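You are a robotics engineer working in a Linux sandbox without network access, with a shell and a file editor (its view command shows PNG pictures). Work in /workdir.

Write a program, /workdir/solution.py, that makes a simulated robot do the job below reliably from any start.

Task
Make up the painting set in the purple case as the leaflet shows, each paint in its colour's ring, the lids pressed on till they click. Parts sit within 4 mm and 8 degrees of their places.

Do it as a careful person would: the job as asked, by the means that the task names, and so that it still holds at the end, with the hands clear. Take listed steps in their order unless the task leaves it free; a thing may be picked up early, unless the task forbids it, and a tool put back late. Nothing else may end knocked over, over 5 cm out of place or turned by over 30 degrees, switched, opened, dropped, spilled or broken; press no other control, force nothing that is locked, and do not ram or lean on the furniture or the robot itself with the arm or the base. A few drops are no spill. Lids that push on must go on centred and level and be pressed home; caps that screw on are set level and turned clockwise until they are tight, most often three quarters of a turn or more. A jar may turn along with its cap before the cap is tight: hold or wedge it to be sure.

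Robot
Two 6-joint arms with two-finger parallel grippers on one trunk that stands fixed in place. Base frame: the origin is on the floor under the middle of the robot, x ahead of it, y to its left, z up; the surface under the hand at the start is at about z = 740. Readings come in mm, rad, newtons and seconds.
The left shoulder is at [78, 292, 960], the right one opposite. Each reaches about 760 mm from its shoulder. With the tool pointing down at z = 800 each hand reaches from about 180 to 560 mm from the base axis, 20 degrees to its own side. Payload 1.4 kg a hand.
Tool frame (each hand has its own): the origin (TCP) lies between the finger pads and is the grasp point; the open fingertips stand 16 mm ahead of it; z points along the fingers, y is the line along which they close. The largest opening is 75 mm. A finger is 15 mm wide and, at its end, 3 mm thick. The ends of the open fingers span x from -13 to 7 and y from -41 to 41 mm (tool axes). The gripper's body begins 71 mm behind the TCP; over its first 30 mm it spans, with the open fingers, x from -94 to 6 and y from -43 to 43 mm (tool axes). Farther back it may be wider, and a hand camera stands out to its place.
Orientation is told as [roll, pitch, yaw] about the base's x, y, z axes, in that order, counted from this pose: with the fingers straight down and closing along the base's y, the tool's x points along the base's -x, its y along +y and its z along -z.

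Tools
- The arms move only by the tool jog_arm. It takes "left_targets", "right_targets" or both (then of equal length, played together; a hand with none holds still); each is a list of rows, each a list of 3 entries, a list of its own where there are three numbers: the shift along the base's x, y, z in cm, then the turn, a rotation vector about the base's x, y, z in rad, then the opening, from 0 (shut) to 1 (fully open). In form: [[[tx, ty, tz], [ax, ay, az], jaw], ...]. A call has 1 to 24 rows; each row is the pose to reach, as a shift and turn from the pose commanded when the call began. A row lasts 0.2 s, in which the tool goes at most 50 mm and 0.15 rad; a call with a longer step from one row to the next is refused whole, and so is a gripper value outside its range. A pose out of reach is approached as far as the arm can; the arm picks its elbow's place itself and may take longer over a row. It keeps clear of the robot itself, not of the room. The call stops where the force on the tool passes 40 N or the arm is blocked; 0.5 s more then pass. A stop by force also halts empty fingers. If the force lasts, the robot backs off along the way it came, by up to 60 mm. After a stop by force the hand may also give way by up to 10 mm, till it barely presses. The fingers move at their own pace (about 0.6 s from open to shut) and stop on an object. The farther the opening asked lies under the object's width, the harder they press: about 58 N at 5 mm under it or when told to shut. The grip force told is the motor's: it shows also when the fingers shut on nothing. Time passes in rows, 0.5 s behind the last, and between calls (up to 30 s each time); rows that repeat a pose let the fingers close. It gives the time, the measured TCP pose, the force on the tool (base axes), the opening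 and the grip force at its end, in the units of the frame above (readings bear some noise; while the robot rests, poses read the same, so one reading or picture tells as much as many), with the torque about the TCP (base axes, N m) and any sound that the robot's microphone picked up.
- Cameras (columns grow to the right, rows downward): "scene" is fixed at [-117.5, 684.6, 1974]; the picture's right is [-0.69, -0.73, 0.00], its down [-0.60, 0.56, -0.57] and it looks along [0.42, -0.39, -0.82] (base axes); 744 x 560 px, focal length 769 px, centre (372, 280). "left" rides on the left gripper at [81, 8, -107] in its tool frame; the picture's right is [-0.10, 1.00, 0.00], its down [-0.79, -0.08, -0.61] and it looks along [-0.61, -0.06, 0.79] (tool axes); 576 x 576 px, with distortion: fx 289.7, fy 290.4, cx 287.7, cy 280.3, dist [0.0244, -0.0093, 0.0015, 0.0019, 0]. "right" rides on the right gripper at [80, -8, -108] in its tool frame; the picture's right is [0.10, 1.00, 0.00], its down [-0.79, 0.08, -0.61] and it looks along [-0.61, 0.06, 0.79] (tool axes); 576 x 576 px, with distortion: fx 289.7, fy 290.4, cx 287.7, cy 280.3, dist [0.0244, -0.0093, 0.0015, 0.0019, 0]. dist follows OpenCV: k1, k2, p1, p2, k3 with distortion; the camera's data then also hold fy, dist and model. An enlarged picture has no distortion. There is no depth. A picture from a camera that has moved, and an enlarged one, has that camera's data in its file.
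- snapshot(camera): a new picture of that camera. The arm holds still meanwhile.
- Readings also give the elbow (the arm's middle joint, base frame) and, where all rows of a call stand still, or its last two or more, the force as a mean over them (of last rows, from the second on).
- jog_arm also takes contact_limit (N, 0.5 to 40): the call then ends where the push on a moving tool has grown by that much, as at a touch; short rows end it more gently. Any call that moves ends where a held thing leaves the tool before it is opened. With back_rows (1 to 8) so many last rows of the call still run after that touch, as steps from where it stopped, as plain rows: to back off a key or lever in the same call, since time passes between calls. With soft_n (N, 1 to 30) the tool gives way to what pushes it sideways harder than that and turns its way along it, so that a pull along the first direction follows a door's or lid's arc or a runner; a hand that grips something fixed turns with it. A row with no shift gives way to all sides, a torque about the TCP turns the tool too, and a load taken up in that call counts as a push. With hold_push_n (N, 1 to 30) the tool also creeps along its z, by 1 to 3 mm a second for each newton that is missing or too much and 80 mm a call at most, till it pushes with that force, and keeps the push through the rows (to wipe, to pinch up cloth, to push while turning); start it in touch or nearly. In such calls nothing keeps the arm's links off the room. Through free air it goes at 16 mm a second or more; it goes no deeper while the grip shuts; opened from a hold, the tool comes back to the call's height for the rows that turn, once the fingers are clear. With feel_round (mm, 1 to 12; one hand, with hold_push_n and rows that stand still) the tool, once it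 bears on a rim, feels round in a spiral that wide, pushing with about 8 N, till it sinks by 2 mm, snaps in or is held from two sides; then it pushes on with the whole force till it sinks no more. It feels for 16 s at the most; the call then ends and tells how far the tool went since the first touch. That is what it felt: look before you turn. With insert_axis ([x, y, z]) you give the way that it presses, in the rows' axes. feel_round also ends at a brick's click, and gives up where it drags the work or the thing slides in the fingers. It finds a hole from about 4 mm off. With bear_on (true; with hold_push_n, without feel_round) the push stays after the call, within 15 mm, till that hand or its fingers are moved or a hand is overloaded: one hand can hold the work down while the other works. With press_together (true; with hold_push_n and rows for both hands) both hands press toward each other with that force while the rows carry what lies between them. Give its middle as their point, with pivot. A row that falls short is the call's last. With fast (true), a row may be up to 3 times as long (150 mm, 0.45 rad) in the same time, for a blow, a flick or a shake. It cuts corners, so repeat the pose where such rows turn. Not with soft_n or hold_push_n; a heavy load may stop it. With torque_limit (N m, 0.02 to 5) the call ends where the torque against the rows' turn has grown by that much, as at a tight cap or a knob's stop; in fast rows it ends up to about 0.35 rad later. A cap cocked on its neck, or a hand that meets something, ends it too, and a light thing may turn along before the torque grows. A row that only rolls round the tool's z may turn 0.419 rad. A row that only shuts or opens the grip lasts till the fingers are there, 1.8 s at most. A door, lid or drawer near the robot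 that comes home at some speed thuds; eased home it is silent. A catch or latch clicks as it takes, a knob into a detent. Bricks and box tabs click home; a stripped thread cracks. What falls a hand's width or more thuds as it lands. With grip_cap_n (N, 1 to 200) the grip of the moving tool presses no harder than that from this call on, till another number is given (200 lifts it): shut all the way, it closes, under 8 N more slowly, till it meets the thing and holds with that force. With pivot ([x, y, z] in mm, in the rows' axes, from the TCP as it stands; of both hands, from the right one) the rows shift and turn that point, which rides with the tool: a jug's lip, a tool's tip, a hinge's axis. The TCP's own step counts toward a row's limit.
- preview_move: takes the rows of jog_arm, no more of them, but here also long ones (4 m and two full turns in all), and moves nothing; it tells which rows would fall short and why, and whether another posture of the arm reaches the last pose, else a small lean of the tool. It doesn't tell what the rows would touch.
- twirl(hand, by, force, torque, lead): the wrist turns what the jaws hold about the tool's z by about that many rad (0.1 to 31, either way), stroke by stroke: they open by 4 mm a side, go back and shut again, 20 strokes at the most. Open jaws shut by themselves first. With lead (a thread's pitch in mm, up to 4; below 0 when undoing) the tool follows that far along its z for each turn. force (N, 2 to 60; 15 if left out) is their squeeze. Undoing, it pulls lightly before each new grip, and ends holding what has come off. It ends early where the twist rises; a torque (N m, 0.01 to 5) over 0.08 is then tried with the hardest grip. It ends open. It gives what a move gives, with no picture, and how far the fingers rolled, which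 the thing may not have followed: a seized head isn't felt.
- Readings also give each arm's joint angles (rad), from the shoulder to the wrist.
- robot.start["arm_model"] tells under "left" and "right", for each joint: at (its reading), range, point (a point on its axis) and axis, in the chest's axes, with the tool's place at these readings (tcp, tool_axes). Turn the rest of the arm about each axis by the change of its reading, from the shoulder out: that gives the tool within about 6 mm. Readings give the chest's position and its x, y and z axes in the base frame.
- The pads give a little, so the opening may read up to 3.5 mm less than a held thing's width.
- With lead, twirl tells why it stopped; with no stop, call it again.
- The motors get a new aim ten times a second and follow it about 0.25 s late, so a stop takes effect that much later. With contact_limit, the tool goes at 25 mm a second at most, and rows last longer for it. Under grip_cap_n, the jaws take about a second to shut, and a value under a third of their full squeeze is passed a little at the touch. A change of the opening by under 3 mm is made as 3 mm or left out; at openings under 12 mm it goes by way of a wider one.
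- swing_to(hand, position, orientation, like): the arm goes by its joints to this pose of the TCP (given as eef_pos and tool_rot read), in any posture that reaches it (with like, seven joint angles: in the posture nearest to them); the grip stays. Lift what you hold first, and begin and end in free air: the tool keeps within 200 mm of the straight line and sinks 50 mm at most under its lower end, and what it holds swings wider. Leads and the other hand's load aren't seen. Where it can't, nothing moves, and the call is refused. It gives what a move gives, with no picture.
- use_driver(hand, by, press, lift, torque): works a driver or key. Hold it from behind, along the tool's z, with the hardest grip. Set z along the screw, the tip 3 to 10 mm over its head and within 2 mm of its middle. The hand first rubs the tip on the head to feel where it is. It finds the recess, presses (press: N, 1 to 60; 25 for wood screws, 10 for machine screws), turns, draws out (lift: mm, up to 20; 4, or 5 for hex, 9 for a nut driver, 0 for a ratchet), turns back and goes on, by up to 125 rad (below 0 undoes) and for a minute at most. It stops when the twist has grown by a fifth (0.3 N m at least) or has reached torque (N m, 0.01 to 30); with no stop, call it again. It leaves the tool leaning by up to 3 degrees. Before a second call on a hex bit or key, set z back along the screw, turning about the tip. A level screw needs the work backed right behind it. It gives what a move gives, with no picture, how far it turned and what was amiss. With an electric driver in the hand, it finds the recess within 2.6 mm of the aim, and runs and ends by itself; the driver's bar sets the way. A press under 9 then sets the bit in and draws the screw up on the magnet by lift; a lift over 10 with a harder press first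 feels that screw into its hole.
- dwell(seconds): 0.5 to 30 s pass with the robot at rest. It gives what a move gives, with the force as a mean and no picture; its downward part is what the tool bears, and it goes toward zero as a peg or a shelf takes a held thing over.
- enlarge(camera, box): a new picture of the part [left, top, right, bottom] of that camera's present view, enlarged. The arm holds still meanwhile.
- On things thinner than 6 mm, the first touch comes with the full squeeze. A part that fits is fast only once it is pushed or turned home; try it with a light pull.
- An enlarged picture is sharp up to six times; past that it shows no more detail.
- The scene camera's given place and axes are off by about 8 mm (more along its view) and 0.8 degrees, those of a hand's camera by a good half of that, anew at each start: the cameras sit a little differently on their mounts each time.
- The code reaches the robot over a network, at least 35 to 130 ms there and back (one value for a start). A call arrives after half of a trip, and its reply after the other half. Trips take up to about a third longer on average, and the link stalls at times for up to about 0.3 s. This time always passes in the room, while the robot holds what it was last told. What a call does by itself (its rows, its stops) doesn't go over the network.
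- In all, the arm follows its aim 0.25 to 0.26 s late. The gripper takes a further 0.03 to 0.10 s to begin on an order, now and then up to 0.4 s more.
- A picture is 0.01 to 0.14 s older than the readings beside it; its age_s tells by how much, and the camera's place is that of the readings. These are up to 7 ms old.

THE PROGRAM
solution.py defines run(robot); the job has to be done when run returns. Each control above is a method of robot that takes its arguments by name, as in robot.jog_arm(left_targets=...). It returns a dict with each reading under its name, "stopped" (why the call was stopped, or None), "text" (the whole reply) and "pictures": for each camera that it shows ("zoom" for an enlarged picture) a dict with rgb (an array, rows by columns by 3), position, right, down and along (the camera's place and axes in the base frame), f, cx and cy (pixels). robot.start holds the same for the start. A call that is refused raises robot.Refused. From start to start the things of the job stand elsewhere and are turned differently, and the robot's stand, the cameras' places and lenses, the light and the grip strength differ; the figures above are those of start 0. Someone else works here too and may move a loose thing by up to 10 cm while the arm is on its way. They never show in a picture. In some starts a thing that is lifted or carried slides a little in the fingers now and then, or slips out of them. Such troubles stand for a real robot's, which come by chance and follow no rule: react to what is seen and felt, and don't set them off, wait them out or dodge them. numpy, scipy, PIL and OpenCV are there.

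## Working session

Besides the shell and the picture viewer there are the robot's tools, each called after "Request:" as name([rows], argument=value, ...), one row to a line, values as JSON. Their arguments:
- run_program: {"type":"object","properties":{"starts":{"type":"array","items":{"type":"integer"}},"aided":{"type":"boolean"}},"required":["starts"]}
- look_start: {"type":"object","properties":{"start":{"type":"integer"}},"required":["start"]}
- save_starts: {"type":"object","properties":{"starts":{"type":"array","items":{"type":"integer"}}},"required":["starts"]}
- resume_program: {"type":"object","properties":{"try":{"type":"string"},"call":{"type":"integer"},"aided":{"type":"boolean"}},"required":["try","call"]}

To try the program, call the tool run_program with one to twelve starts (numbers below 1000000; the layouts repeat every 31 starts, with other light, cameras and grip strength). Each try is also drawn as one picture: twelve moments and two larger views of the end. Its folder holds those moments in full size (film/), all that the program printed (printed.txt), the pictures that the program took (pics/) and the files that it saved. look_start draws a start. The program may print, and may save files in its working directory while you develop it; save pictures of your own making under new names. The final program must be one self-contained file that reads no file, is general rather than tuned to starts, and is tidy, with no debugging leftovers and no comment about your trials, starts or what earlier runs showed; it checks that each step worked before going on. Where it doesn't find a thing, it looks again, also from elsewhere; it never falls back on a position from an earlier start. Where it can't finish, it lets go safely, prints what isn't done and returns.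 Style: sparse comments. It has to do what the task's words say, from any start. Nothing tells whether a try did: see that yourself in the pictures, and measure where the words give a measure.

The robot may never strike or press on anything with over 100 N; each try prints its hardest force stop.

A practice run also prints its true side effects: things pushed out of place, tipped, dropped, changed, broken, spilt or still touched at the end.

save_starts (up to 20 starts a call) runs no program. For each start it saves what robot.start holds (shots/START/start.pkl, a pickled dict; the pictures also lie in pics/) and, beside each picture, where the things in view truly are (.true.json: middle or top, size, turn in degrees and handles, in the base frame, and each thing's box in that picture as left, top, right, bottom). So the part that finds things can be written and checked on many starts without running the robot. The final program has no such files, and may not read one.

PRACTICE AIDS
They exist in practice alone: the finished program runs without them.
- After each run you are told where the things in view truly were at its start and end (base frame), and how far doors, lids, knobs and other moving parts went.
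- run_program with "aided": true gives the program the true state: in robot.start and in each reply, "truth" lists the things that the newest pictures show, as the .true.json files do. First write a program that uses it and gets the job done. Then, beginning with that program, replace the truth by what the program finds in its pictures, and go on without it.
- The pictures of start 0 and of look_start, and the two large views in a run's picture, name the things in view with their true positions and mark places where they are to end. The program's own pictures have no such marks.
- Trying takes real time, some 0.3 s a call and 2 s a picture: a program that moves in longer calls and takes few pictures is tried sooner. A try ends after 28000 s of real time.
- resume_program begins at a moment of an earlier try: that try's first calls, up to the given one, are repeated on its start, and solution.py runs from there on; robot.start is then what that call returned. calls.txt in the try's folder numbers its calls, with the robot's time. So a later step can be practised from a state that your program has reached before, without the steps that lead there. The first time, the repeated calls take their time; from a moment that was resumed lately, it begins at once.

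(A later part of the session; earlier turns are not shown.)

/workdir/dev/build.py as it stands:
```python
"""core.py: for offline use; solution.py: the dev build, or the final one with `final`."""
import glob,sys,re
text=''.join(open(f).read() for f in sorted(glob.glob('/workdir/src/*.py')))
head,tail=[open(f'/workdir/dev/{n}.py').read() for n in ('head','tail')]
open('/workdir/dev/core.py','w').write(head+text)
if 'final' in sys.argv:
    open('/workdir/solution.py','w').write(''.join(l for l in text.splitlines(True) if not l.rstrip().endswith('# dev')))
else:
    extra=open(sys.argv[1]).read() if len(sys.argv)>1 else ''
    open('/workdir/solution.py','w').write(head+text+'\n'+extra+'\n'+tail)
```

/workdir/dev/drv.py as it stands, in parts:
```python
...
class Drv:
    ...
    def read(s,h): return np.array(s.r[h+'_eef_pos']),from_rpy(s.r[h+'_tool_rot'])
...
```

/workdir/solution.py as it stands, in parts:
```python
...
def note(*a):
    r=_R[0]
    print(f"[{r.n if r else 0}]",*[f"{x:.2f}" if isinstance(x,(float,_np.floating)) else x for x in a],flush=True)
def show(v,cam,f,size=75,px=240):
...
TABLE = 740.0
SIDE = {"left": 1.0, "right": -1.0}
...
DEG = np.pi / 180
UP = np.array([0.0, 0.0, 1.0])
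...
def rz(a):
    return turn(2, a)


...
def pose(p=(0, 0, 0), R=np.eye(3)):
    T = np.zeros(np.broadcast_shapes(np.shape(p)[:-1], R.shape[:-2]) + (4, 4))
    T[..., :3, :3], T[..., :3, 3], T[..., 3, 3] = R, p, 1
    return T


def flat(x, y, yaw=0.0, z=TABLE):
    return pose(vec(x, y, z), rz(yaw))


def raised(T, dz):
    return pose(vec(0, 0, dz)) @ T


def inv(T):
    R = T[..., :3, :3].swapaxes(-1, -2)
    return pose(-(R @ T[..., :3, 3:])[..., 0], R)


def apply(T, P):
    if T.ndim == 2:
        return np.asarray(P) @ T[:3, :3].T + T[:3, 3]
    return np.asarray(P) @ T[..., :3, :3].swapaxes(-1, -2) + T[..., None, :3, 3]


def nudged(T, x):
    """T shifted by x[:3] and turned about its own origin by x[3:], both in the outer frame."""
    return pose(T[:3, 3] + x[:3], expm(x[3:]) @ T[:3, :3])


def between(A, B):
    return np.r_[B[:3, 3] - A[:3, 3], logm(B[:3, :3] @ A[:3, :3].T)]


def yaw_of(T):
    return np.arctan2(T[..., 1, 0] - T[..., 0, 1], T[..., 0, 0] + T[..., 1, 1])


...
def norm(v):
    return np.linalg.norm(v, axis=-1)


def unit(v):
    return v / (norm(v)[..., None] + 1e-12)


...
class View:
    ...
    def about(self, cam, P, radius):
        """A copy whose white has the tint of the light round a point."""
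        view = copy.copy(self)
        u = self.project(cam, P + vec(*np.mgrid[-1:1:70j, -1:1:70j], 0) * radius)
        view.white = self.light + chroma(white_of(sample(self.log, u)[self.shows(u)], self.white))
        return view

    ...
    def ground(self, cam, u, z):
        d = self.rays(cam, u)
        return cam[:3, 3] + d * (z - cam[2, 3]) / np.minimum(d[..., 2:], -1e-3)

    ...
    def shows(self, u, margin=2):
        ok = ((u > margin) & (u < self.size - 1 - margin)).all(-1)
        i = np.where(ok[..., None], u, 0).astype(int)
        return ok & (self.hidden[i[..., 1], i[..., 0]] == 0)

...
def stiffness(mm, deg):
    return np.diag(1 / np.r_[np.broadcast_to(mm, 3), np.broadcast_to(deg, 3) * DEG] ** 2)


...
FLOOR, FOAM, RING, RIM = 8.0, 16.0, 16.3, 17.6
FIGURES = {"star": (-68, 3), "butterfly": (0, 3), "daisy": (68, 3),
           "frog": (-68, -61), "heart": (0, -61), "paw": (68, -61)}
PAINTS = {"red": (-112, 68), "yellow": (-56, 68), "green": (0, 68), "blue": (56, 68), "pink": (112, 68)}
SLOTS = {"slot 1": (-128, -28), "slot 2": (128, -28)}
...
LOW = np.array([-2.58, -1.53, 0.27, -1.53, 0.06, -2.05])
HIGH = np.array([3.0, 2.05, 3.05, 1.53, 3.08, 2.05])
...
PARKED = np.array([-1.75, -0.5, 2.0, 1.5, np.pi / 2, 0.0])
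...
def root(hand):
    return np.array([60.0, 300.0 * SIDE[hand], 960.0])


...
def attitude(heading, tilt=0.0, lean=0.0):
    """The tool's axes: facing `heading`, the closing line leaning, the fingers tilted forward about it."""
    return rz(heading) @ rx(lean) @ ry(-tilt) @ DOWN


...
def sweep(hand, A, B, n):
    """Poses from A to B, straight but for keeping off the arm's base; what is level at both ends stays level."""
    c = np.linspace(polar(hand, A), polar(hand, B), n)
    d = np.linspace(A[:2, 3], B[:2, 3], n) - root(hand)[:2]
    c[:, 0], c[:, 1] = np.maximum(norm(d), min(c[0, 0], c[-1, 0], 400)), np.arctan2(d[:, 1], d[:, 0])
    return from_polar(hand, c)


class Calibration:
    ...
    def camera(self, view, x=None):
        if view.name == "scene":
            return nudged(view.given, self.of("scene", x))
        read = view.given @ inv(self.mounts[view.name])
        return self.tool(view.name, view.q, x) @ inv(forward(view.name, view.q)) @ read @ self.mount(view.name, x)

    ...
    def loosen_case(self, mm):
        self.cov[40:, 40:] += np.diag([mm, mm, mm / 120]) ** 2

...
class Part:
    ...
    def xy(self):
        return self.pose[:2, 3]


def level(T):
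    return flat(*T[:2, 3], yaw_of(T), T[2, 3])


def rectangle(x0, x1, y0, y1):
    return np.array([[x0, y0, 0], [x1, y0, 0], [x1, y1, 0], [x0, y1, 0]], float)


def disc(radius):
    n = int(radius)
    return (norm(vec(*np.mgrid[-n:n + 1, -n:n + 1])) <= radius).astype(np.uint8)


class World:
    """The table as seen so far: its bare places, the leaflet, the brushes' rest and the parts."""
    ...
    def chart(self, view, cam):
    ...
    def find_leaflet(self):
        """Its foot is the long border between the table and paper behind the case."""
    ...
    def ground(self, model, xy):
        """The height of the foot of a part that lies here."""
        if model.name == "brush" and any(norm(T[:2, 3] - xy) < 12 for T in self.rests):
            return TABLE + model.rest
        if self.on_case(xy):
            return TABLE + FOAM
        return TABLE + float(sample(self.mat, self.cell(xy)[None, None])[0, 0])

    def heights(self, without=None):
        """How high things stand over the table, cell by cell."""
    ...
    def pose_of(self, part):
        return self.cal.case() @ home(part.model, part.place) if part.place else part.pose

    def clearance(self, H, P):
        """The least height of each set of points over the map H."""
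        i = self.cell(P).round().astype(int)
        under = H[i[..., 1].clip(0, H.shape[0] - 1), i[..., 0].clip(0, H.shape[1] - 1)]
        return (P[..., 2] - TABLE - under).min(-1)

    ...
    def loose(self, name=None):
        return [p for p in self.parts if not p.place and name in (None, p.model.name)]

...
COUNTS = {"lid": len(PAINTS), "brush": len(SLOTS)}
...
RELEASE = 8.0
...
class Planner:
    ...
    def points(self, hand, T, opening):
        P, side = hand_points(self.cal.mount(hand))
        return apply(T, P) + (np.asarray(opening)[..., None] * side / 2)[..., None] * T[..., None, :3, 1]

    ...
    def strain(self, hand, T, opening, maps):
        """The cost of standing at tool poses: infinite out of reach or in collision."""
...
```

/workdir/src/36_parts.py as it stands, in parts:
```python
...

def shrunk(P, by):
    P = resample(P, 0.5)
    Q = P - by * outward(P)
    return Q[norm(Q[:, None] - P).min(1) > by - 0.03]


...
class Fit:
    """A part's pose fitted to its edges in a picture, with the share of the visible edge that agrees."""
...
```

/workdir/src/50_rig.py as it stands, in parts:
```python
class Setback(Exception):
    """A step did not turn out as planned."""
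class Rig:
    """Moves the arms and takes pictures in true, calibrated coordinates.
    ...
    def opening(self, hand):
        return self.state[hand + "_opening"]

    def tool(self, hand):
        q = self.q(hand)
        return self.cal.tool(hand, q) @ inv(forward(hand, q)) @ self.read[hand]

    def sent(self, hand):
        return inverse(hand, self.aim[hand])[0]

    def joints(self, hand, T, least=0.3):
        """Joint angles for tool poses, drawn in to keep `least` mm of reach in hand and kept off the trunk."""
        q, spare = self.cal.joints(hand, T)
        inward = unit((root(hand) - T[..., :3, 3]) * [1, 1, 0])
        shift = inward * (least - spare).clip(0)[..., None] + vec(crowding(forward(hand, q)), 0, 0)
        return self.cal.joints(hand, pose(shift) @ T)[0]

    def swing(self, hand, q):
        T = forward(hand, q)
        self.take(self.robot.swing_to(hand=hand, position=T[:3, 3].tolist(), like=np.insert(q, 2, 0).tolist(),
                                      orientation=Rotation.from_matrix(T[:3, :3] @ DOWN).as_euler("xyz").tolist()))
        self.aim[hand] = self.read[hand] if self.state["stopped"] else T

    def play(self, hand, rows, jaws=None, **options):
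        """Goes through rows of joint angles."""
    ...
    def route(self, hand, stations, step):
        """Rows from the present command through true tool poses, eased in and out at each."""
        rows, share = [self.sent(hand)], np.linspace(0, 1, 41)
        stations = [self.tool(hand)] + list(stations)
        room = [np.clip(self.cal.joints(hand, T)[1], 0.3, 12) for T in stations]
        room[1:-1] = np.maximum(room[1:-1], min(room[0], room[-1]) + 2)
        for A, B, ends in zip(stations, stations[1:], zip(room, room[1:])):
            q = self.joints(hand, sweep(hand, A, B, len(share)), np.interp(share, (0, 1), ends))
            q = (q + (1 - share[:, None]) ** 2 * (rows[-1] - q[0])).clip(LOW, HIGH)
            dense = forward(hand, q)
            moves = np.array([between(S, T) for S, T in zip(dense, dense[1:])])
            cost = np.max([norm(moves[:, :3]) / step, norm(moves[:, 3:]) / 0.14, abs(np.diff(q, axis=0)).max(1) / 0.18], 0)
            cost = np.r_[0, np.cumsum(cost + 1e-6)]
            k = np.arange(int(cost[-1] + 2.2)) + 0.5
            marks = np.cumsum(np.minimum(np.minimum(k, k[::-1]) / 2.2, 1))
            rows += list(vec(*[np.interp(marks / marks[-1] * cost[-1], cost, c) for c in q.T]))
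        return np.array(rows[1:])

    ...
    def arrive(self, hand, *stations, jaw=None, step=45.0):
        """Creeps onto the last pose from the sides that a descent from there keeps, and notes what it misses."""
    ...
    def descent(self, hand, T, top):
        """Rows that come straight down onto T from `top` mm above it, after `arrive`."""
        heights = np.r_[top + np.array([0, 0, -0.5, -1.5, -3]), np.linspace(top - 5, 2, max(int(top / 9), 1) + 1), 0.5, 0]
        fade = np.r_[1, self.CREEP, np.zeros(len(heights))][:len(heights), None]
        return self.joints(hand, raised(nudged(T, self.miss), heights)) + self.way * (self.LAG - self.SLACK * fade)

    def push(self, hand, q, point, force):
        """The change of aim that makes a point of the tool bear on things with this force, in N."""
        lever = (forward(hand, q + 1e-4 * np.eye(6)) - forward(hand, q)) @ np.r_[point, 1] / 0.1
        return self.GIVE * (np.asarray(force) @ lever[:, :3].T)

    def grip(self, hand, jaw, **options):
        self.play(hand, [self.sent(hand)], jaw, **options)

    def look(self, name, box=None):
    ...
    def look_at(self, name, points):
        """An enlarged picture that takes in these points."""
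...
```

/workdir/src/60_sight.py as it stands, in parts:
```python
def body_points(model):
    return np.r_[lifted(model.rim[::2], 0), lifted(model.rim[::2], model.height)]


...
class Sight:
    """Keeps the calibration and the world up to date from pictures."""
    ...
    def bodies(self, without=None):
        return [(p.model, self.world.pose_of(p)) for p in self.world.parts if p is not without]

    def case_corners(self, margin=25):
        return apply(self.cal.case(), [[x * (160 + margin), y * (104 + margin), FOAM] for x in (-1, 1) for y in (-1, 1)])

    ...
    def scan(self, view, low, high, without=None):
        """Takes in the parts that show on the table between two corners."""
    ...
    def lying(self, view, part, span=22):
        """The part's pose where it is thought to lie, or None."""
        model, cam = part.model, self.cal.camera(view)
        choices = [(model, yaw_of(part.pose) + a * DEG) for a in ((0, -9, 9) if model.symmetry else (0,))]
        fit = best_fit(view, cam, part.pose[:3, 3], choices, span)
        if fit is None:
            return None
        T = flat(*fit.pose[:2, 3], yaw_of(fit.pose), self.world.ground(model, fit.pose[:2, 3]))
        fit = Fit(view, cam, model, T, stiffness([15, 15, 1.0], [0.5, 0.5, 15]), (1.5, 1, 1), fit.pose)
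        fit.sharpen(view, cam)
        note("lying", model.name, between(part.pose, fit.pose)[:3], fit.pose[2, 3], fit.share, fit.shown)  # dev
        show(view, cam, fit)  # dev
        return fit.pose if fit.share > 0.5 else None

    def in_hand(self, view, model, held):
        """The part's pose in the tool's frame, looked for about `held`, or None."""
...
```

```bash
cd /workdir && python3 - <<'E'
p='/workdir/src/50_rig.py'; s=open(p).read()
s=s.replace('''            q = (q + (1 - share[:, None]) ** 2 * (rows[-1] - q[0])).clip(LOW, HIGH)
''','''            lead = np.where((len(rows) == 1) & (abs(q[20] - q[0]) > 0.005), np.sign(q[20] - q[0]) * self.LAG, rows[-1] - q[0])
            q = (q + (1 - share[:, None]) ** 2 * lead).clip(LOW, HIGH)
''')
s=s.replace('''    def push(self''','''    def led(self, rows):
        """Rows that go on from a descent, each joint led by its lag in the way that it turns."""
        way, out = self.way, []
        for before, q in zip(rows, rows[1:]):
            way = np.where(abs(q - before) > 0.002, np.sign(q - before), way)
            out.append(q + way * self.LAG)
        return np.array(out)

    def push(self''')
open(p,'w').write(s)

p='/workdir/src/36_parts.py'; s=open(p).read()
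s=s.replace('''def shrunk(''','''class Sunk:
    """A part of which only what stands above a level shows."""

    def __init__(self, model, depth):
        self.whole, self.depth, self.name, self.spin = model, depth, model.name, model.spin

    def edges(self, eye):
        edges = self.whole.edges(eye)
        return [e[edges[0][:, 2] > self.depth] for e in edges]


def shrunk(''')
open(p,'w').write(s)

p='/workdir/src/60_sight.py'; s=open(p).read()
s=s.replace('''        T = flat(*fit.pose[:2, 3], yaw_of(fit.pose), self.world.ground(model, fit.pose[:2, 3]))
        fit = Fit(view, cam, model, T, stiffness([15, 15, 1.0], [0.5, 0.5, 15]), (1.5, 1, 1), fit.pose)
''','''        T = flat(*fit.pose[:2, 3], yaw_of(fit.pose), self.world.ground(model, fit.pose[:2, 3]))
        fit = Fit(view.about(cam, T[:3, 3], 70), cam, model, T, stiffness([15, 15, 1.5], [0.5, 0.5, 15]), (1.5, 1, 1),
                  fit.pose)
''')
s+='''
    def seated(self, view, part):
        """Whether the part shows in its place."""
        cam, T = self.cal.camera(view), self.world.pose_of(part)
        model = part.model if part.model.name in COUNTS else Sunk(part.model, FOAM - FLOOR + 1)
        fit = Fit(view, cam, model, T, stiffness([1.5, 1.5, 0.7], 2), (2.5, 1.5, 1))
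        off = between(T, fit.pose)
        note("seated", model.name, off[:3], off[3:] / DEG, fit.share, fit.shown)  # dev
        show(view, cam, fit)  # dev
        return fit.share > 0.4 and norm(off[:3]) < 3.5
'''
open(p,'w').write(s)
E
cat > src/70_job.py <<'E'


GRIP = 25.0
HOVER, POISE = 45.0, 12.0
# How a part is edged in: tipped by so many degrees, so many mm short of the wall, then pushed to it with so many N.
EDGING = {"brush": (3.0, 2.5, 0.8), "lid": (7.0, -2.0, -0.8), "other": (8.0, 2.5, 1.0)}
# Row by row: mm below the mouth, and the shares of the tip, the shortfall and the push.
STROKE = np.array([[1.5, 1, 1, 0], [2, 1, 0.4, 0.5], [2.5, 1, 0, 1], [2.5, 1, 0, 1], [4, 0.9, 0, 1], [6, 0.7, 0, 0.9],
                   [8, 0.45, 0, 0.8], [9, 0.2, 0, 0.6], [10, 0.05, 0, 0.3], [10, 0, 0, 0]])


class Job:
    def __init__(self, robot):
        self.rig = Rig(robot)
        self.cal = self.rig.cal
        self.world = World(self.cal)
        self.sight = Sight(self.rig, self.world)
        self.planner = Planner(self.world)
        self.hand, self.held = None, None

    def use(self, hand):
        """Brings this arm out over the table, or none, and the other out of its way."""
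        rig = self.rig
        if hand == self.hand:
            return
        if self.hand:
            self.travel(ready(self.hand), jaw=75)
            rig.swing(self.hand, PARKED)
        if hand:
            rig.swing(hand, self.cal.joints(hand, ready(hand))[0])
        self.hand, rig.parked = hand, {h: h != hand for h in SIDE}

    def stations(self, T, part=None, jaw=0.0):
        """The way up, across and down to a tool pose, no higher than needed."""
        hand, here = self.hand, self.rig.tool(self.hand)
        P = self.planner.points(hand, np.eye(4), max(self.rig.opening(hand), jaw))
        if part:
            P = np.r_[P, apply(self.held, body_points(part.model))]
        H = cv2.dilate(self.world.heights(part), disc(6))
        for detour, z in itertools.product((False, True), np.arange(TABLE + 20, TABLE + 200, 7.0)):
            tops = [raised(S, max(z - S[2, 3], 0)) for S in (here, T)]
            if detour:
                tops.insert(1, sweep(hand, *tops, 3)[1])
                tops[1][0, 3] = 380
            if all(self.world.clearance(H, apply(sweep(hand, A, B, 40), P)).min() > 14 for A, B in zip(tops, tops[1:])):
                break
        return tops[int(tops[0][2, 3] < here[2, 3] + 1):] + [T] * int(tops[-1][2, 3] > T[2, 3] + 1)

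    def travel(self, T, jaw=75.0, rest=0):
        self.rig.move(self.hand, *self.stations(T, jaw=jaw), jaw=jaw, rest=rest)

    def close_up(self, model, T, margin=1.5):
        return self.rig.look_at(self.hand, apply(T, body_points(model) * [margin, margin, 1]))

    def vantage(self, hand, target, distance, heading, tilt):
        """A tool pose within reach from which the target shows clear of the fingers, or None."""
        d, mount = target - root(hand), self.cal.mount(hand)
        for f, lean, more in itertools.product((1, 0.7, 0.4), (0, 12, -12, 24), (0, 40)):
            R = attitude(np.arctan2(d[1], d[0]) + heading * f * DEG, (tilt + lean) * DEG)
            T = pose(target - R @ apply(mount, (distance + more) * unit(np.array([0, -0.42, 1]))), R)
            q, spare = self.cal.joints(hand, T)
            if spare > 12 and (q > LOW + 0.03).all() and (q < HIGH - 0.03).all() and T[2, 3] > TABLE + 110:
                return T
        return None

    def find_case(self):
        self.use(None)
        view = self.rig.look("scene")
        T = find_case(view, self.cal.camera(view))
        if T is None:
            raise Setback("the case was not found")
        self.cal.x[40:] = T[0, 3], T[1, 3], yaw_of(T)
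        self.cal.loosen_case(40)
        self.sight.case(self.rig.look_at("scene", self.sight.case_corners()), self.sight.bodies(), rough=True)

    def calibrate(self, hand):
        self.use(hand)
        fingers = 0
        for heading, tilt, distance in ((0, 20, 360), (70, 10, 300), (35, 45, 330), (-35, 45, 330), (-70, 10, 300)):
            T = self.vantage(hand, self.cal.case()[:3, 3], distance, heading, tilt)
            if T is not None:
                self.rig.move(hand, T, rest=4)
                view = self.rig.look(hand)
                self.sight.case(view, rough=True)
                fingers += fingers < 2 and self.sight.fingers(view)

    def survey(self):
        """Looks over the table with the scene camera, tile by tile."""
        self.use(None)
        world, size = self.world, np.array([240.0, 440.0])
        lows = [np.array([x, y]) for x in 130 + size[0] * np.arange(3) for y in -610 + size[1] * np.arange(3)]
        views = [self.rig.look_at("scene", rectangle(-55, size[0] + 55, -55, size[1] + 55) + [*low, TABLE]) for low in lows]
        for view in views + [self.rig.look("scene")] * (world.leaflet is None):
            world.chart(view, self.cal.camera(view))
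        world.find_leaflet()
        for view, low in zip(views, lows):
            self.sight.scan(view, low - 70, low + size + 70)
        if not world.rests:
            world.rests = [p.pose for p in world.loose("brush")]

    def places(self, name):
        taken = [p.place for p in self.world.parts if p.model.name == name]
        return [p for p in {"brush": SLOTS, "lid": PAINTS}.get(name, [name]) if p not in taken]

    def urgency(self, part):
        """Far parts come first, while the case is low; then those on the side of the arm in use."""
        far = min(norm(part.xy - root(hand)[:2]) for hand in SIDE)
        return far * 10 if far > 640 else SIDE[self.hand or "left"] * part.xy[1]

    def step(self, names):
        for _ in range(40):
            todo = [p for name in names for p in self.world.loose(name)]
            if not todo:
                return
            part = max(todo, key=self.urgency)
            try:
                self.transfer(part)
            except Setback as setback:
                print(f"{part.model.name}: {setback}")
                self.recover(part)

    def recover(self, part):
        self.rig.grip(self.hand, 75)
        self.held = None
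        self.world.parts.remove(part)

    def transfer(self, part):
        move = self.approach(part)
        if move.pull is not None:
            return self.drag(part, move)
        self.pick(part, move)
        if move.place:
            self.insert(part, move)
        else:
            self.set_down(part, move)

    def plan(self, part, before=None):
        move = self.planner.plan(part, self.places(part.model.name), self.hand, before)
        if move is None:
            raise Setback("no way to take it")
        note("PLAN", part.model.name, part.xy, move.hand, np.arccos(-move.grasp[2, 2]) / DEG, move.place, move.cost)  # dev
        return move

    def approach(self, part):
        """Brings the open hand over the part and sights it there till it is seen at rest; gives the move to make."""
        move = self.plan(part)
        for _ in range(5):
            self.use(move.hand)
            hover, jaw = raised(part.pose @ move.grasp, HOVER), max(move.opening, 50)
            self.rig.arrive(move.hand, *self.stations(hover, jaw=jaw), jaw=jaw)
            for margin in (3.0, 2.0, 2.0):
                last, T = part.pose, self.sight.lying(self.close_up(part.model, part.pose, margin), part)
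                if T is None:
                    raise Setback("it is not where it was")
                part.pose = level(T)
                if margin < 3 and norm(between(last, part.pose)[:2]) < 2.5:
                    break
            else:
                continue
            move = self.plan(part, move)
            off = between(hover, raised(part.pose @ move.grasp, HOVER))
            if move.hand == self.hand and norm(off[:3]) < 12 and norm(off[3:]) < 6 * DEG:
                return move
        raise Setback("it does not lie still")

    def pick(self, part, move):
        rig, hand, top, rows = self.rig, self.hand, HOVER, np.zeros((0, 6))
        for _ in range(3):
            T = part.pose @ move.grasp
            rig.play(hand, np.r_[rows, rig.descent(hand, T, top)], move.opening)
            seen = self.sight.lying(self.close_up(part.model, part.pose), part, 10)
            if seen is None:
                raise Setback("it is not between the fingers")
            part.pose, tool = level(seen), rig.tool(hand)
            off = between(tool, part.pose @ move.grasp)
            across = off[:3] @ tool[:3, 1]
            note("around", off[:3], across, off[3:] / DEG, "miss", between(tool, T)[:3], rig.miss[:3])  # dev
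            if norm(off[:3] - across * tool[:3, 1]) < (2.5 if move.firm else 1.6) and abs(across) < 4 and norm(off[3:]) < 7 * DEG:
                break
            rig.miss[:3] += 0.8 * between(tool, T)[:3].clip(-6, 6)
            top, rows = 30, rig.route(hand, [raised(tool, 30)], 15)
        rig.grip(hand, 0, grip_cap_n=GRIP if move.firm else GRIP / 2)
        note("gripped", rig.opening(hand), move.width, rig.state[hand + "_gripper_force"])  # dev
        if not -5 < rig.opening(hand) - move.width < 4:
            raise Setback("the fingers missed it")
        self.held = inv(rig.tool(hand)) @ part.pose
        self.held[1, 3] = inv(move.grasp)[1, 3]
        self.check_hold(part)

    def check_hold(self, part):
        held = self.sight.in_hand(self.close_up(part.model, self.rig.tool(self.hand) @ self.held), part.model, self.held)
        if held is None:
            raise Setback("it is not in the fingers")
        self.held = held

    def carry(self, part, T):
        """Brings the held part to a pose and sights it in the fingers there."""
        self.rig.arrive(self.hand, *self.stations(T @ inv(self.held), part), step=35)
        self.check_hold(part)

    def low_side(self, part, move, tip, attempt):
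        """The level direction, square to the grip, in which the part's leading edge is to lie."""
        goal, maps = self.cal.case() @ move.goal, self.planner.maps(part)
        ahead = unit(np.cross((goal @ inv(self.held))[:3, 1], UP))
        drift = self.cal.case()[:3, 3] - self.first_case[:3, 3]
        options = []
        for u in (ahead, -ahead):
            T = tipped(raised(goal, mouth(part.model)), u, 0, tip) @ inv(self.held)
            cost = float(self.planner.strain(self.hand, T, move.width, maps))
            options.append((min(cost, 30) + drift @ u / 10 + 2 * (part.model.name == "brush") * (u @ goal[:3, 1]), u))
        options.sort(key=lambda option: option[0])
        return options[attempt % 2 if options[1][0] < 20 else 0][1]

    def insert(self, part, move):
        model = part.model
        tip, short, force = EDGING.get(model.name, EDGING["other"])
        for attempt in range(10):
            aside = 1.5 * (attempt >= 3) * rz(2.4 * attempt)[:, 0]
            if self.edge_in(part, move, self.low_side(part, move, tip, attempt), tip, short, force, aside):
                break
        else:
            raise Setback("it does not go in")
        if model.name == "lid" and not any(self.press(force) for force in (22, 28, 34)):
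            raise Setback("it does not click")
        self.release(move)
        part.place = move.place
        view = self.rig.look(self.hand)
        self.cal.loosen_case(2)
        self.sight.case(view, self.sight.bodies())
        self.sight.seated(view, part)

    def edge_in(self, part, move, u, tip, short, force, aside):
        """One try: dips the leading edge, slides it to the wall and levels the part as it sinks."""
        rig, hand, model = self.rig, self.hand, part.model
        top = raised(move.goal, mouth(model))
        for _ in range(3):
            poised = raised(tipped(self.cal.case() @ top, u, -short, tip), POISE)
            self.carry(part, poised)
            now = rig.tool(hand) @ self.held
            self.cal.loosen_case(1)
            case = self.sight.case(rig.look(hand), self.sight.bodies(part) + [(model, now)])
            if case is None:
                raise Setback("the case is not where it was")
            off = between(now, raised(tipped(case @ top, u, -short, tip), POISE))
            if norm(off[:3]) < 7 and norm(off[3:]) < 6 * DEG:
                break
        goal = pose(aside) @ case @ top
        T = np.array([raised(tipped(goal, u, -short * s, tip * t), -depth) for depth, t, s, _ in STROKE]) @ inv(self.held)
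        q = rig.joints(hand, pose(rig.miss[:3]) @ T)
        q = q + rig.push(hand, q[0], self.held[:3, 3], force * STROKE[:, 3:] * u)
        rig.play(hand, np.r_[rig.descent(hand, T[0], POISE + STROKE[0, 0]), rig.led(q)])
        end = between(case @ top, rig.tool(hand) @ self.held)
        note("EDGE", model.name, "off", off[:3], off[3:] / DEG, "miss", rig.miss[:3], "u", u[:2], "end", end[:3], end[3:] / DEG)  # dev
        return end[2] < -3.2

    def press(self, force):
        """Bears straight down on the held lid; gives whether it was heard to click."""
        rig, hand = self.rig, self.hand
        bear = rig.push(hand, rig.q(hand), self.held[:3, 3], -force * UP)
        rows = rig.sent(hand) + np.array([0, 0, 0.3, 0.6, 0.85, 1, 1, 1, 0.6, 0.25, 0])[:, None] * bear
        before = rig.tool(hand)  # dev
        try:
            rig.play(hand, rows, 0, grip_cap_n=200)
        except Setback as setback:
            print(f"lid: {setback}")
        note("PRESS", force, between(before, rig.tool(hand))[:3], "snap" in rig.state["text"])  # dev
        return "snap" in rig.state["text"]

    def release(self, move):
        rig, hand = self.rig, self.hand
        self.held = None
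        rows = np.r_[[rig.sent(hand)] * 2, rig.route(hand, [raised(rig.tool(hand), 40)], 15)]
        rig.play(hand, rows, move.width + RELEASE)

    def set_down(self, part, move):
        rig, hand = self.rig, self.hand
        self.carry(part, raised(move.goal, 20))
        rig.play(hand, rig.descent(hand, raised(move.goal, -3) @ inv(self.held), 23))
        part.pose = flat(*(rig.tool(hand) @ self.held)[:2, 3], yaw_of(move.goal))
        self.release(move)

    def drag(self, part, move):
        rig, hand = self.rig, self.hand
        T = part.pose @ move.grasp
        share = np.r_[0, 0, 0, (1 - np.cos(np.linspace(0, np.pi, int(norm(move.pull) / 9) + 2))) / 2]
        q = rig.joints(hand, pose(rig.miss[:3] + share[:, None] * move.pull) @ T)
        q = q + [rig.push(hand, row, np.zeros(3), -2.5 * UP + 1.5 * unit(move.pull) * (s > 0)) for row, s in zip(q, share)]
        rig.play(hand, rig.descent(hand, T, HOVER), 0)
        note("drag touch", between(T, rig.tool(hand))[:3])  # dev
        rig.play(hand, q)
        note("drag end", between(T, rig.tool(hand))[:3], move.pull)  # dev
        part.pose = pose((rig.tool(hand) - T)[:3, 3] * [1, 1, 0]) @ part.pose
        rig.move(hand, raised(rig.tool(hand), 40), step=15)

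    def prepare(self):
        for hand in SIDE:
            self.rig.swing(hand, PARKED)
        self.rig.parked = dict.fromkeys(SIDE, True)
        self.find_case()
        for hand in SIDE:
            self.calibrate(hand)
        self.survey()
        self.first_case = self.cal.case()

    def run(self):
        self.prepare()
        for names in (list(FIGURES), ["brush"], list(PAINTS), ["lid"]):
            self.step(names)
        self.use(None)


def ready(hand):
    return pose((320, 300 * SIDE[hand], 930), attitude(0, 10 * DEG))


def mouth(model):
    """How far above its end a part meets its place."""
    return 9.5 if model.name == "lid" else FOAM - FLOOR


def tipped(T, u, shift, degrees):
    """T shifted along the level direction u, with its edge on that side tipped down."""
    return nudged(T, np.r_[shift * u, degrees * DEG * np.cross(UP, u)])


def run(robot):
    Job(robot).run()
E
cat > dev/e5.py <<'E'
def _run(self):
    self.prepare()
    W=self.world
    for names,n in ((list(FIGURES),2),(['brush'],1),(list(PAINTS),2),(['lid'],2)):
        for _ in range(n):
            todo=[p for name in names for p in W.loose(name)]
            if not todo: continue
            part=max(todo,key=self.urgency)
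            for k in range(3):
                try: self.transfer(part)
                except Setback as e:
                    note('SETBACK',part.model.name,e); self.recover(part); break
                if part.place: break
    self.use(None)
Job.run=_run
_places=Job.places
Job.places=lambda self,name:[p for p in _places(self,name) if name!='lid' or any(q.place==p and q.model.name==p for q in self.world.parts)]
E
python3 dev/build.py dev/e5.py && python3 -c "
import ast;ast.parse(open('solution.py').read())"; python3 -m pyflakes solution.py 2>&1 | head
```

```text
python3.13: No module named pyflakes
```

Request:
run_program(starts=[6,12,22], aided=true)

```text
start 6: the program ran to its end; ended at 227 s after 126 calls; force stops 1, the hardest at 40 N; side effects: none; picture: runs/018_start6/film.png
truly, at the start (base frame, mm): painting set case middle [419.0, 75.0, 749.0], turned -90.0 degrees; chunky plaster star middle [629.0, 511.0, 749.0], turned -34.0 degrees; chunky plaster butterfly middle [607.0, 71.0, 749.0], turned 142.0 degrees; chunky plaster daisy middle [295.0, 531.0, 749.0], turned -39.0 degrees; chunky plaster frog middle [581.0, 198.0, 749.0], turned 118.0 degrees; chunky plaster heart middle [251.0, 171.0, 749.0], turned 8.0 degrees; chunky plaster paw middle [551.0, 441.0, 751.0], turned 137.0 degrees; red paint pot middle [502.0, -152.0, 755.0], turned -141.0 degrees; yellow paint pot middle [378.0, -234.0, 755.0], turned -24.0 degrees; green paint pot middle [627.0, -52.0, 755.0], turned -46.0 degrees; blue paint pot middle [264.0, 47.0, 755.0], turned -75.0 degrees; pink paint pot middle [252.0, -224.0, 755.0], turned -60.0 degrees; chunky paint brush middle [272.0, 400.0, 757.0], turned -174.0 degrees; chunky paint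 brush middle [316.0, 405.0, 757.0], turned -174.0 degrees; paint pot lid middle [249.0, -68.0, 746.0], turned 59.0 degrees; paint pot lid middle [660.0, -230.0, 746.0], turned -151.0 degrees
truly, at the end (base frame, mm): painting set case middle [419.0, 74.0, 749.0], turned -90.0 degrees; chunky plaster star middle [422.0, 140.0, 757.0], turned -162.0 degrees; chunky plaster butterfly middle [607.0, 71.0, 749.0], turned 142.0 degrees; chunky plaster daisy middle [422.0, 7.0, 757.0], turned -150.0 degrees; chunky plaster frog middle [581.0, 198.0, 749.0], turned 118.0 degrees; chunky plaster heart middle [251.0, 171.0, 749.0], turned 8.0 degrees; chunky plaster paw middle [551.0, 441.0, 751.0], turned 137.0 degrees; red paint pot middle [502.0, -152.0, 755.0], turned -141.0 degrees; yellow paint pot middle [378.0, -234.0, 755.0], turned -24.0 degrees; green paint pot middle [627.0, -52.0, 755.0], turned -46.0 degrees; blue paint pot middle [487.0, 18.0, 763.0], turned 65.0 degrees; pink paint pot middle [252.0, -224.0, 755.0], turned -60.0 degrees; chunky paint brush middle [272.0, 400.0, 757.0], turned -173.0 degrees; chunky paint brush middle [390.0, 202.0, 753.0], turned -90.0 degrees; paint pot lid middle [249.0, -68.0, 746.0], turned 59.0 degrees; paint pot lid middle [660.0, -230.0, 746.0], turned -151.0 degrees
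[-0.  -0.4  0.1] miss [-0.3 -0.2  0.4] [0.9 0.9 0.4]
[79] gripped 9.00 10.00 34.10
[80] in hand [-0.1  0.2  0.2] [0.7 0.1 0.1] 0.71 0.58
[83] in hand [-0.  -0.2  0. ] [ 0.   0.1 -0.1] 0.73 0.58
[84] case left 306 0.88 0.35
[85] EDGE brush off [2.1 1.1 1. ] [ 0.1 -0.2  0.2] miss [ 0.6 -0.1  1.1] u [-1.  0.] end [-3.1  0.8 -7.2] [0.5 0.6 0.1]
[87] case left 314 0.92 0.50
[87] seated brush [-0.8 -0.5 -0.5] [ 0.   6.4 -1.2] 0.78 1.00
[87] PLAN blue [265.9  42.7] left 0.00 blue 0.00
[89] lying blue [-0.1 -0.3 -1.3] 738.73 0.95 1.00
[90] lying blue [ 0. -0.  0.] 738.73 0.97 1.00
[90] PLAN blue [265.8  42.3] left 0.00 blue 0.00
[93] lying blue [-0.4  0.7  0. ] 738.74 0.88 1.00
[94] lying blue [0.  0.  0.1] 738.83 0.88 1.00
[94] PLAN blue [265.4  43.1] left 0.00 blue -2.00
[96] lying blue [-0.1 -0.1  0. ] 738.83 0.79 1.00
[96] around [ 0.5 -1.8  0.3] 0.81 [-0.2 -0.3  0.1] miss [ 0.6 -1.7  0.3] [ 0.2 -0.2 -0.1]
[97] gripped 29.10 29.98 25.30
[98] in hand [-0.4 -0.6 -0.1] [ 0.2 -0.  -0. ] 0.96 0.54
[101] in hand [ 0.  0. -0.] [-0. -0. -0.] 0.95 0.54
[102] case left 272 0.80 0.88
[103] EDGE blue off [ 3.4 -2.7  2.2] [-0.4 -0.6 -0. ] miss [ 1.6 -0.9  1.4] u [-0.8 -0.6] end [ 1.7  0.9 -8.2] [ 0.5 -0.4 -0.2]
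[105] case left 333 0.87 1.40
[105] seated blue [ 0.1 -0.7  1.6] [ 0.6 -0.4  0. ] 0.80 1.00
[105] PLAN green [627.9 -57.2] left 40.00 green 2.97
[107] lying green [ 6.  -5.6 -0.1] 739.85 0.90 1.00
[108] lying green [ 0.1 -0.  -0.1] 739.79 0.95 1.00
[108] PLAN green [633.9 -62.8] left 40.00 green 2.66
[109] SETBACK green the arm stopped: stopped in row 6 (left hand): the force on the tool passed its limit at 40 N (the readings are from after the stop); the commanded pose is now the measured one
[110] PLAN lid [ 319.9 -144.8] left 0.00 blue 4.00
[112] lying lid [-0.9 -0.9 -0.4] 739.55 0.99 1.00
[113] lying lid [ 0. -0.  0.] 739.55 1.00 1.00
[113] PLAN lid [ 319.  -145.7] left 0.00 blue 2.00
[115] lying lid [-0.1  0.5 -0.5] 739.05 0.92 1.00
[115] around [ 1.7  0.7 -1.6] 0.02 [-0.2  0.1 -0.1] miss [ 1.8  0.2 -1.2] [ 0.2 -1.2 -1.8]
[116] gripped 33.90 34.97 26.00
[117] in hand [ 1.1 -0.  -0.4] [-0.1  0.6 -0. ] 0.95 0.58
[119] in hand [-0.2 -0.2  0.7] [ 0.3 -0.1 -0. ] 0.94 0.58
[120] case left 337 0.88 0.82
[121] EDGE lid off [ 1.7 -2.9 -2.4] [-0.9  0.  -0. ] miss [ 1.3 -0.8 -1.2] u [0.6 0.8] end [-0.6  0.5 -7.7] [ 0.2 -0.2 -0.3]
[122] PRESS 22 [1.1 0.5 1. ] True
[124] case left 379 0.85 0.41
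[124] seated lid [ 0.5 -0.1  0.7] [ 1.1 -0.3  0. ] 0.99 1.00
[126] clock 226.90

start 12: the program ran to its end; ended at 297 s after 167 calls; force stops 1, the hardest at 40 N; side effects: none; picture: runs/018_start12/film.png
truly, at the start (base frame, mm): painting set case middle [369.0, -25.0, 749.0], turned -90.0 degrees; chunky plaster star middle [366.0, 365.0, 752.0], turned -179.0 degrees; chunky plaster butterfly middle [528.0, 16.0, 749.0], turned 147.0 degrees; chunky plaster daisy middle [447.0, 414.0, 751.0], turned 154.0 degrees; chunky plaster frog middle [578.0, 350.0, 749.0], turned 82.0 degrees; chunky plaster heart middle [340.0, 191.0, 752.0], turned -35.0 degrees; red paint pot middle [571.0, -163.0, 755.0], turned 35.0 degrees; yellow paint pot middle [563.0, -438.0, 755.0], turned 174.0 degrees; green paint pot middle [363.0, -234.0, 755.0], turned -88.0 degrees; blue paint pot middle [638.0, -305.0, 755.0], turned 142.0 degrees; pink paint pot middle [432.0, -366.0, 755.0], turned -85.0 degrees; chunky paint brush middle [202.0, 290.0, 757.0], turned 174.0 degrees; chunky paint brush middle [246.0, 286.0, 757.0], turned 174.0 degrees; paint pot lid middle [266.0, -297.0, 746.0], turned 90.0 degrees; paint pot lid middle [554.0, -98.0, 746.0], turned 164.0 degrees; paint pot lid middle [371.0, -326.0, 746.0], turned 50.0 degrees
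truly, at the end (base frame, mm): painting set case middle [368.0, -25.0, 749.0], turned -90.0 degrees; chunky plaster star middle [366.0, 365.0, 752.0], turned -179.0 degrees; chunky plaster butterfly middle [528.0, 16.0, 749.0], turned 147.0 degrees; chunky plaster daisy middle [372.0, -93.0, 757.0], turned -31.0 degrees; chunky plaster frog middle [308.0, 42.0, 757.0], turned -90.0 degrees; chunky plaster heart middle [340.0, 191.0, 752.0], turned -35.0 degrees; chunky plaster paw middle [381.0, 490.0, 749.0], turned 97.0 degrees; red paint pot middle [437.0, 87.0, 763.0], turned 22.0 degrees; yellow paint pot middle [555.0, -439.0, 755.0], turned -130.0 degrees; green paint pot middle [363.0, -234.0, 755.0], turned -88.0 degrees; blue paint pot middle [638.0, -305.0, 755.0], turned 142.0 degrees; pink paint pot middle [432.0, -366.0, 755.0], turned -85.0 degrees; chunky paint brush middle [202.0, 290.0, 757.0], turned 174.0 degrees; chunky paint brush middle [246.0, 286.0, 757.0], turned 174.0 degrees; paint pot lid middle [266.0, -297.0, 746.0], turned 90.0 degrees; paint pot lid middle [554.0, -98.0, 746.0], turned 164.0 degrees
top); the commanded pose is now the measured one
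[109] PLAN lid [ 365.  -320.3] right 19.00 red 4.11
[111] lying lid [ 2.8  0.5 -1.1] 738.87 0.99 1.00
[112] lying lid [ 0.1  0.  -0.1] 738.74 1.00 1.00
[112] PLAN lid [ 367.9 -319.8] right 19.00 red 2.38
[114] lying lid [ 0.8  0.1 -0.8] 737.90 0.99 1.00
[114] around [ 0.1 -3.2 -7.7] -3.69 [-3.7  2.9 -0.8] miss [-0.7 -3.3 -6.9] [ -6.7  -7.1 -14. ]
[116] lying lid [ 0.1 -0.  -0.2] 737.69 0.98 1.00
[116] around [-0.7 -1.2 -3.3] -1.41 [-3.8  2.7 -0.9] miss [-0.7 -1.2 -3.1] [ -7.3  -9.7 -18.8]
[118] lying lid [ 0.1 -0.8 -0.1] 737.61 0.96 1.00
[118] around [ 0.5 -1.2 -0.1] -1.24 [-3.7  2.9 -0.9] miss [ 0.3 -0.4  0. ] [ -7.8 -10.7 -21.2]
[119] gripped 34.40 34.96 22.10
[120] in hand [-0.  -1.1 -0.3] [ 0.4  0.1 -0. ] 1.00 0.66
[123] in hand [ 0.1  0.  -0.1] [ 0. -0. -0.] 0.84 0.66
[124] case right 256 0.98 2.16
[126] in hand [ 0.  -0.  -0.1] [-0.  0.  0.] 0.85 0.66
[127] case right 262 0.95 1.11
[129] in hand [-0. -0. -0.] [-0. -0. -0.] 0.85 0.66
[130] case right 265 0.95 0.83
[131] EDGE lid off [ -9.8 -10.7 -17.1] [-2.7  3.1 -0.4] miss [ -6.2  -6.2 -12.1] u [ 1.  -0.1] end [3.  4.7 0.6] [ 3.  -3.3  1. ]
[133] in hand [-0.  0. -0.] [0.2 0.1 0. ] 0.74 0.66
[134] case right 204 0.81 0.62
[136] in hand [-2.  -0.1  1.6] [-0.6 -1.8 -0.2] 0.71 0.66
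[137] case right 207 0.81 0.44
[139] in hand [-2.5 -0.1  2.3] [-0.5 -2.9 -0.2] 0.70 0.62
[140] case right 206 0.82 0.40
[141] EDGE lid off [ -7.4  -9.9 -23. ] [-2.2  6.4 -1.2] miss [ -6.3  -6.6 -13.9] u [-1.   0.1] end [7.9 3.7 4.1] [ 3.  -4.6  0.7]
[143] in hand [ 2.8  0.4 -4.8] [1.1 4.8 0.3] 0.96 0.66
[144] case right 266 0.93 1.00
[146] in hand [ 0.4  0.  -0.3] [ 0.  -0.2 -0. ] 0.87 0.66
[147] case right 263 0.93 0.76
[149] in hand [-0. -0. -0.] [-0.   0.1  0. ] 0.83 0.66
[150] case right 261 0.94 0.60
[151] EDGE lid off [-10.8 -10.  -18.6] [-2.8  3.3 -0.5] miss [ -7.1  -6.6 -13.9] u [ 1.  -0.1] end [-0.7  2.9 -0.3] [ 2.6 -2.7  1. ]
[153] in hand [-0.2  0.   0.1] [0.1 0.2 0. ] 0.75 0.66
[154] case right 204 0.82 0.47
[156] in hand [-2.8 -0.2  2.4] [-0.8 -3.  -0.3] 0.74 0.65
[157] case right 209 0.82 0.40
[159] in hand [-9.4 -0.2  7.8] [-1.5 -7.3 -0.5] 0.64 0.58
[160] case right 209 0.83 0.37
[161] EDGE lid off [ -0.1  -9.2 -27.8] [-1.1 10.9 -0.9] miss [ -6.1  -6.2 -13.4] u [-1.   0.1] end [12.4  8.6 11.8] [ 4.3 -5.6  0.3]
[163] in hand [  8.3   0.8 -13.6] [ 1.3  0.4 -0.1] 0.69 0.65
[164] no case right 39 0.12
[164] SETBACK lid the case is not where it was
[167] clock 297.40

start 22: the program ran to its end; ended at 288 s after 153 calls; force stops 0; side effects: none; picture: runs/018_start22/film.png
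truly, at the start (base frame, mm): painting set case middle [447.0, -70.0, 749.0], turned 86.0 degrees; chunky plaster star middle [423.0, 165.0, 752.0], turned -60.0 degrees; chunky plaster butterfly middle [273.0, 87.0, 749.0], turned -173.0 degrees; chunky plaster daisy middle [633.0, 242.0, 749.0], turned 116.0 degrees; chunky plaster frog middle [633.0, 120.0, 749.0], turned 19.0 degrees; chunky plaster heart middle [650.0, 365.0, 749.0], turned 149.0 degrees; red paint pot middle [549.0, -357.0, 755.0], turned 23.0 degrees; yellow paint pot middle [576.0, -422.0, 755.0], turned 154.0 degrees; green paint pot middle [474.0, -550.0, 755.0], turned -61.0 degrees; blue paint pot middle [238.0, -350.0, 755.0], turned 153.0 degrees; pink paint pot middle [346.0, -301.0, 755.0], turned -79.0 degrees; chunky paint brush middle [268.0, 197.0, 757.0], turned 177.0 degrees; chunky paint brush middle [312.0, 195.0, 757.0], turned 177.0 degrees; paint pot lid middle [269.0, -412.0, 746.0], turned 76.0 degrees; paint pot lid middle [487.0, -449.0, 746.0], turned 125.0 degrees; paint pot lid middle [354.0, -448.0, 746.0], turned -79.0 degrees
truly, at the end (base frame, mm): painting set case middle [446.0, -69.0, 749.0], turned 86.0 degrees; chunky plaster star middle [414.0, 155.0, 752.0], turned -78.0 degrees; chunky plaster butterfly middle [273.0, 87.0, 749.0], turned -173.0 degrees; chunky plaster daisy middle [633.0, 242.0, 749.0], turned 116.0 degrees; chunky plaster frog middle [633.0, 120.0, 749.0], turned 19.0 degrees; chunky plaster heart middle [509.0, -72.0, 757.0], turned 85.0 degrees; chunky plaster paw middle [512.0, -6.0, 757.0], turned 86.0 degrees; red paint pot middle [549.0, -357.0, 755.0], turned 23.0 degrees; yellow paint pot middle [576.0, -422.0, 755.0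], turned 154.0 degrees; green paint pot middle [378.0, -64.0, 763.0], turned 27.0 degrees; blue paint pot middle [238.0, -350.0, 755.0], turned 153.0 degrees; pink paint pot middle [387.0, 48.0, 763.0], turned 7.0 degrees; chunky paint brush middle [484.0, 56.0, 753.0], turned -94.0 degrees; chunky paint brush middle [312.0, 195.0, 757.0], turned 177.0 degrees; paint pot lid middle [269.0, -412.0, 746.0], turned 76.0 degrees; paint pot lid middle [378.0, -64.0, 775.0], turned -149.0 degrees
ff [0.3 2.7 4. ] [ 0.8 -0.5 -0. ] miss [1.4 1.6 2.6] u [-0.1 -1. ] end [-0.4 -0.7 -9. ] [-0.5  0.3  0. ]
[105] case right 220 0.97 0.96
[105] seated pink [0.8 1.1 1.4] [ 1.2 -0.3 -0. ] 0.82 1.00
[105] PLAN green [ 478.4 -553.6] right 0.00 green 0.00
[107] lying green [ 3.1 -0.9 -0.1] 739.90 0.93 1.00
[108] lying green [-0. -0. -0.] 739.87 0.94 1.00
[108] PLAN green [ 481.5 -554.5] right 0.00 green -2.00
[110] lying green [ 0.3 -0.4 -0.7] 739.12 0.78 1.00
[110] around [ 0.4 -1.4 -2. ] -1.42 [-0.1  0.1 -0.1] miss [ 0.  -1.1 -1.2] [0.4 0.1 1.5]
[111] gripped 28.90 29.96 21.20
[112] in hand [0.  0.4 2.1] [ 0.3  0.2 -0. ] 0.92 0.52
[115] in hand [-0.  -0.1  0.1] [0.1 0.  0. ] 0.98 0.52
[116] case right 275 0.96 0.94
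[117] EDGE green off [ 1.6  0.1 -0.3] [-0.1 -0.3  0.1] miss [0.8 0.5 0.2] u [-0.1 -1. ] end [-0.4 -2.  -7.6] [-0.5  0.3  0. ]
[119] case right 330 0.96 0.71
[119] seated green [ 0.3 -0.8  1.5] [ 0.7  0.1 -0. ] 0.82 0.94
[119] PLAN lid [ 491.7 -452.5] right 0.00 green 4.00
[122] lying lid [ 1.5 -0.4  0.5] 740.44 0.99 1.00
[123] lying lid [-0.1  0.   0. ] 740.47 1.00 1.00
[123] PLAN lid [ 493.1 -452.8] right 0.00 green 2.00
[125] lying lid [ 0.1  0.1 -0.4] 740.08 0.90 1.00
[125] around [ 1.2 -0.9 -1. ] -0.94 [-0.1 -0.  -0.1] miss [ 1.1 -1.1 -0.7] [ 0.4 -0.2  1.2]
[126] gripped 34.80 34.96 25.60
[127] in hand [-0.9  0.4 -0.3] [-0.3  0.9 -0. ] 0.98 0.62
[130] in hand [-0.1 -0.1  0.4] [ 0.8  0.5 -0.1] 0.91 0.60
[131] case right 309 0.95 0.64
[132] EDGE lid off [0.1 1.1 0.6] [-0.6 -0.8  0.4] miss [0.4 0.8 1.1] u [0.1 1. ] end [ 0.6 -0.6 -7.6] [-0.5 -0.1  0. ]
[133] PRESS 22 [-0.1 -0.7 -0.9] True
[135] case right 375 0.95 0.29
[135] seated lid [-0.3 -0.2  1.2] [ 1.  -0.2 -0. ] 0.95 1.00
[135] PLAN lid [ 359.  -451.6] right 0.00 pink 4.00
[138] lying lid [-0.3 -0.3  0.3] 740.26 1.00 1.00
[139] lying lid [-0.  0.  0.] 740.26 1.00 1.00
[139] PLAN lid [ 358.7 -452. ] right 0.00 pink 2.00
[141] lying lid [ 0.5  0.1 -0.6] 739.69 0.93 1.00
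[141] around [ 1.4  0.1 -1.2] 0.15 [-0.  -0.2  0.2] miss [ 0.9  0.  -0.6] [ 0.1 -0.2  0.9]
[142] gripped 34.00 34.96 26.00
[143] in hand [-0.5  0.3 -0.3] [-0.7  0.8  0. ] 0.98 0.59
[146] in hand [-0.1 -0.2  0.5] [0.4 0.5 0.1] 0.66 0.58
[147] case right 198 0.96 0.48
[148] EDGE lid off [0.2 0.6 0.9] [-0.1 -0.6  0. ] miss [0.2 0.4 0.7] u [-0.1 -1. ] end [ 0.   0.4 -7.9] [ 0.  -0.1 -0.1]
[149] PRESS 22 [ 1.2 -2.4 -1.7] True
[151] case right 225 0.96 0.80
[151] seated lid [0.  0.7 1.2] [ 1.8  0.4 -0. ] 0.96 1.00
[153] clock 287.60
```

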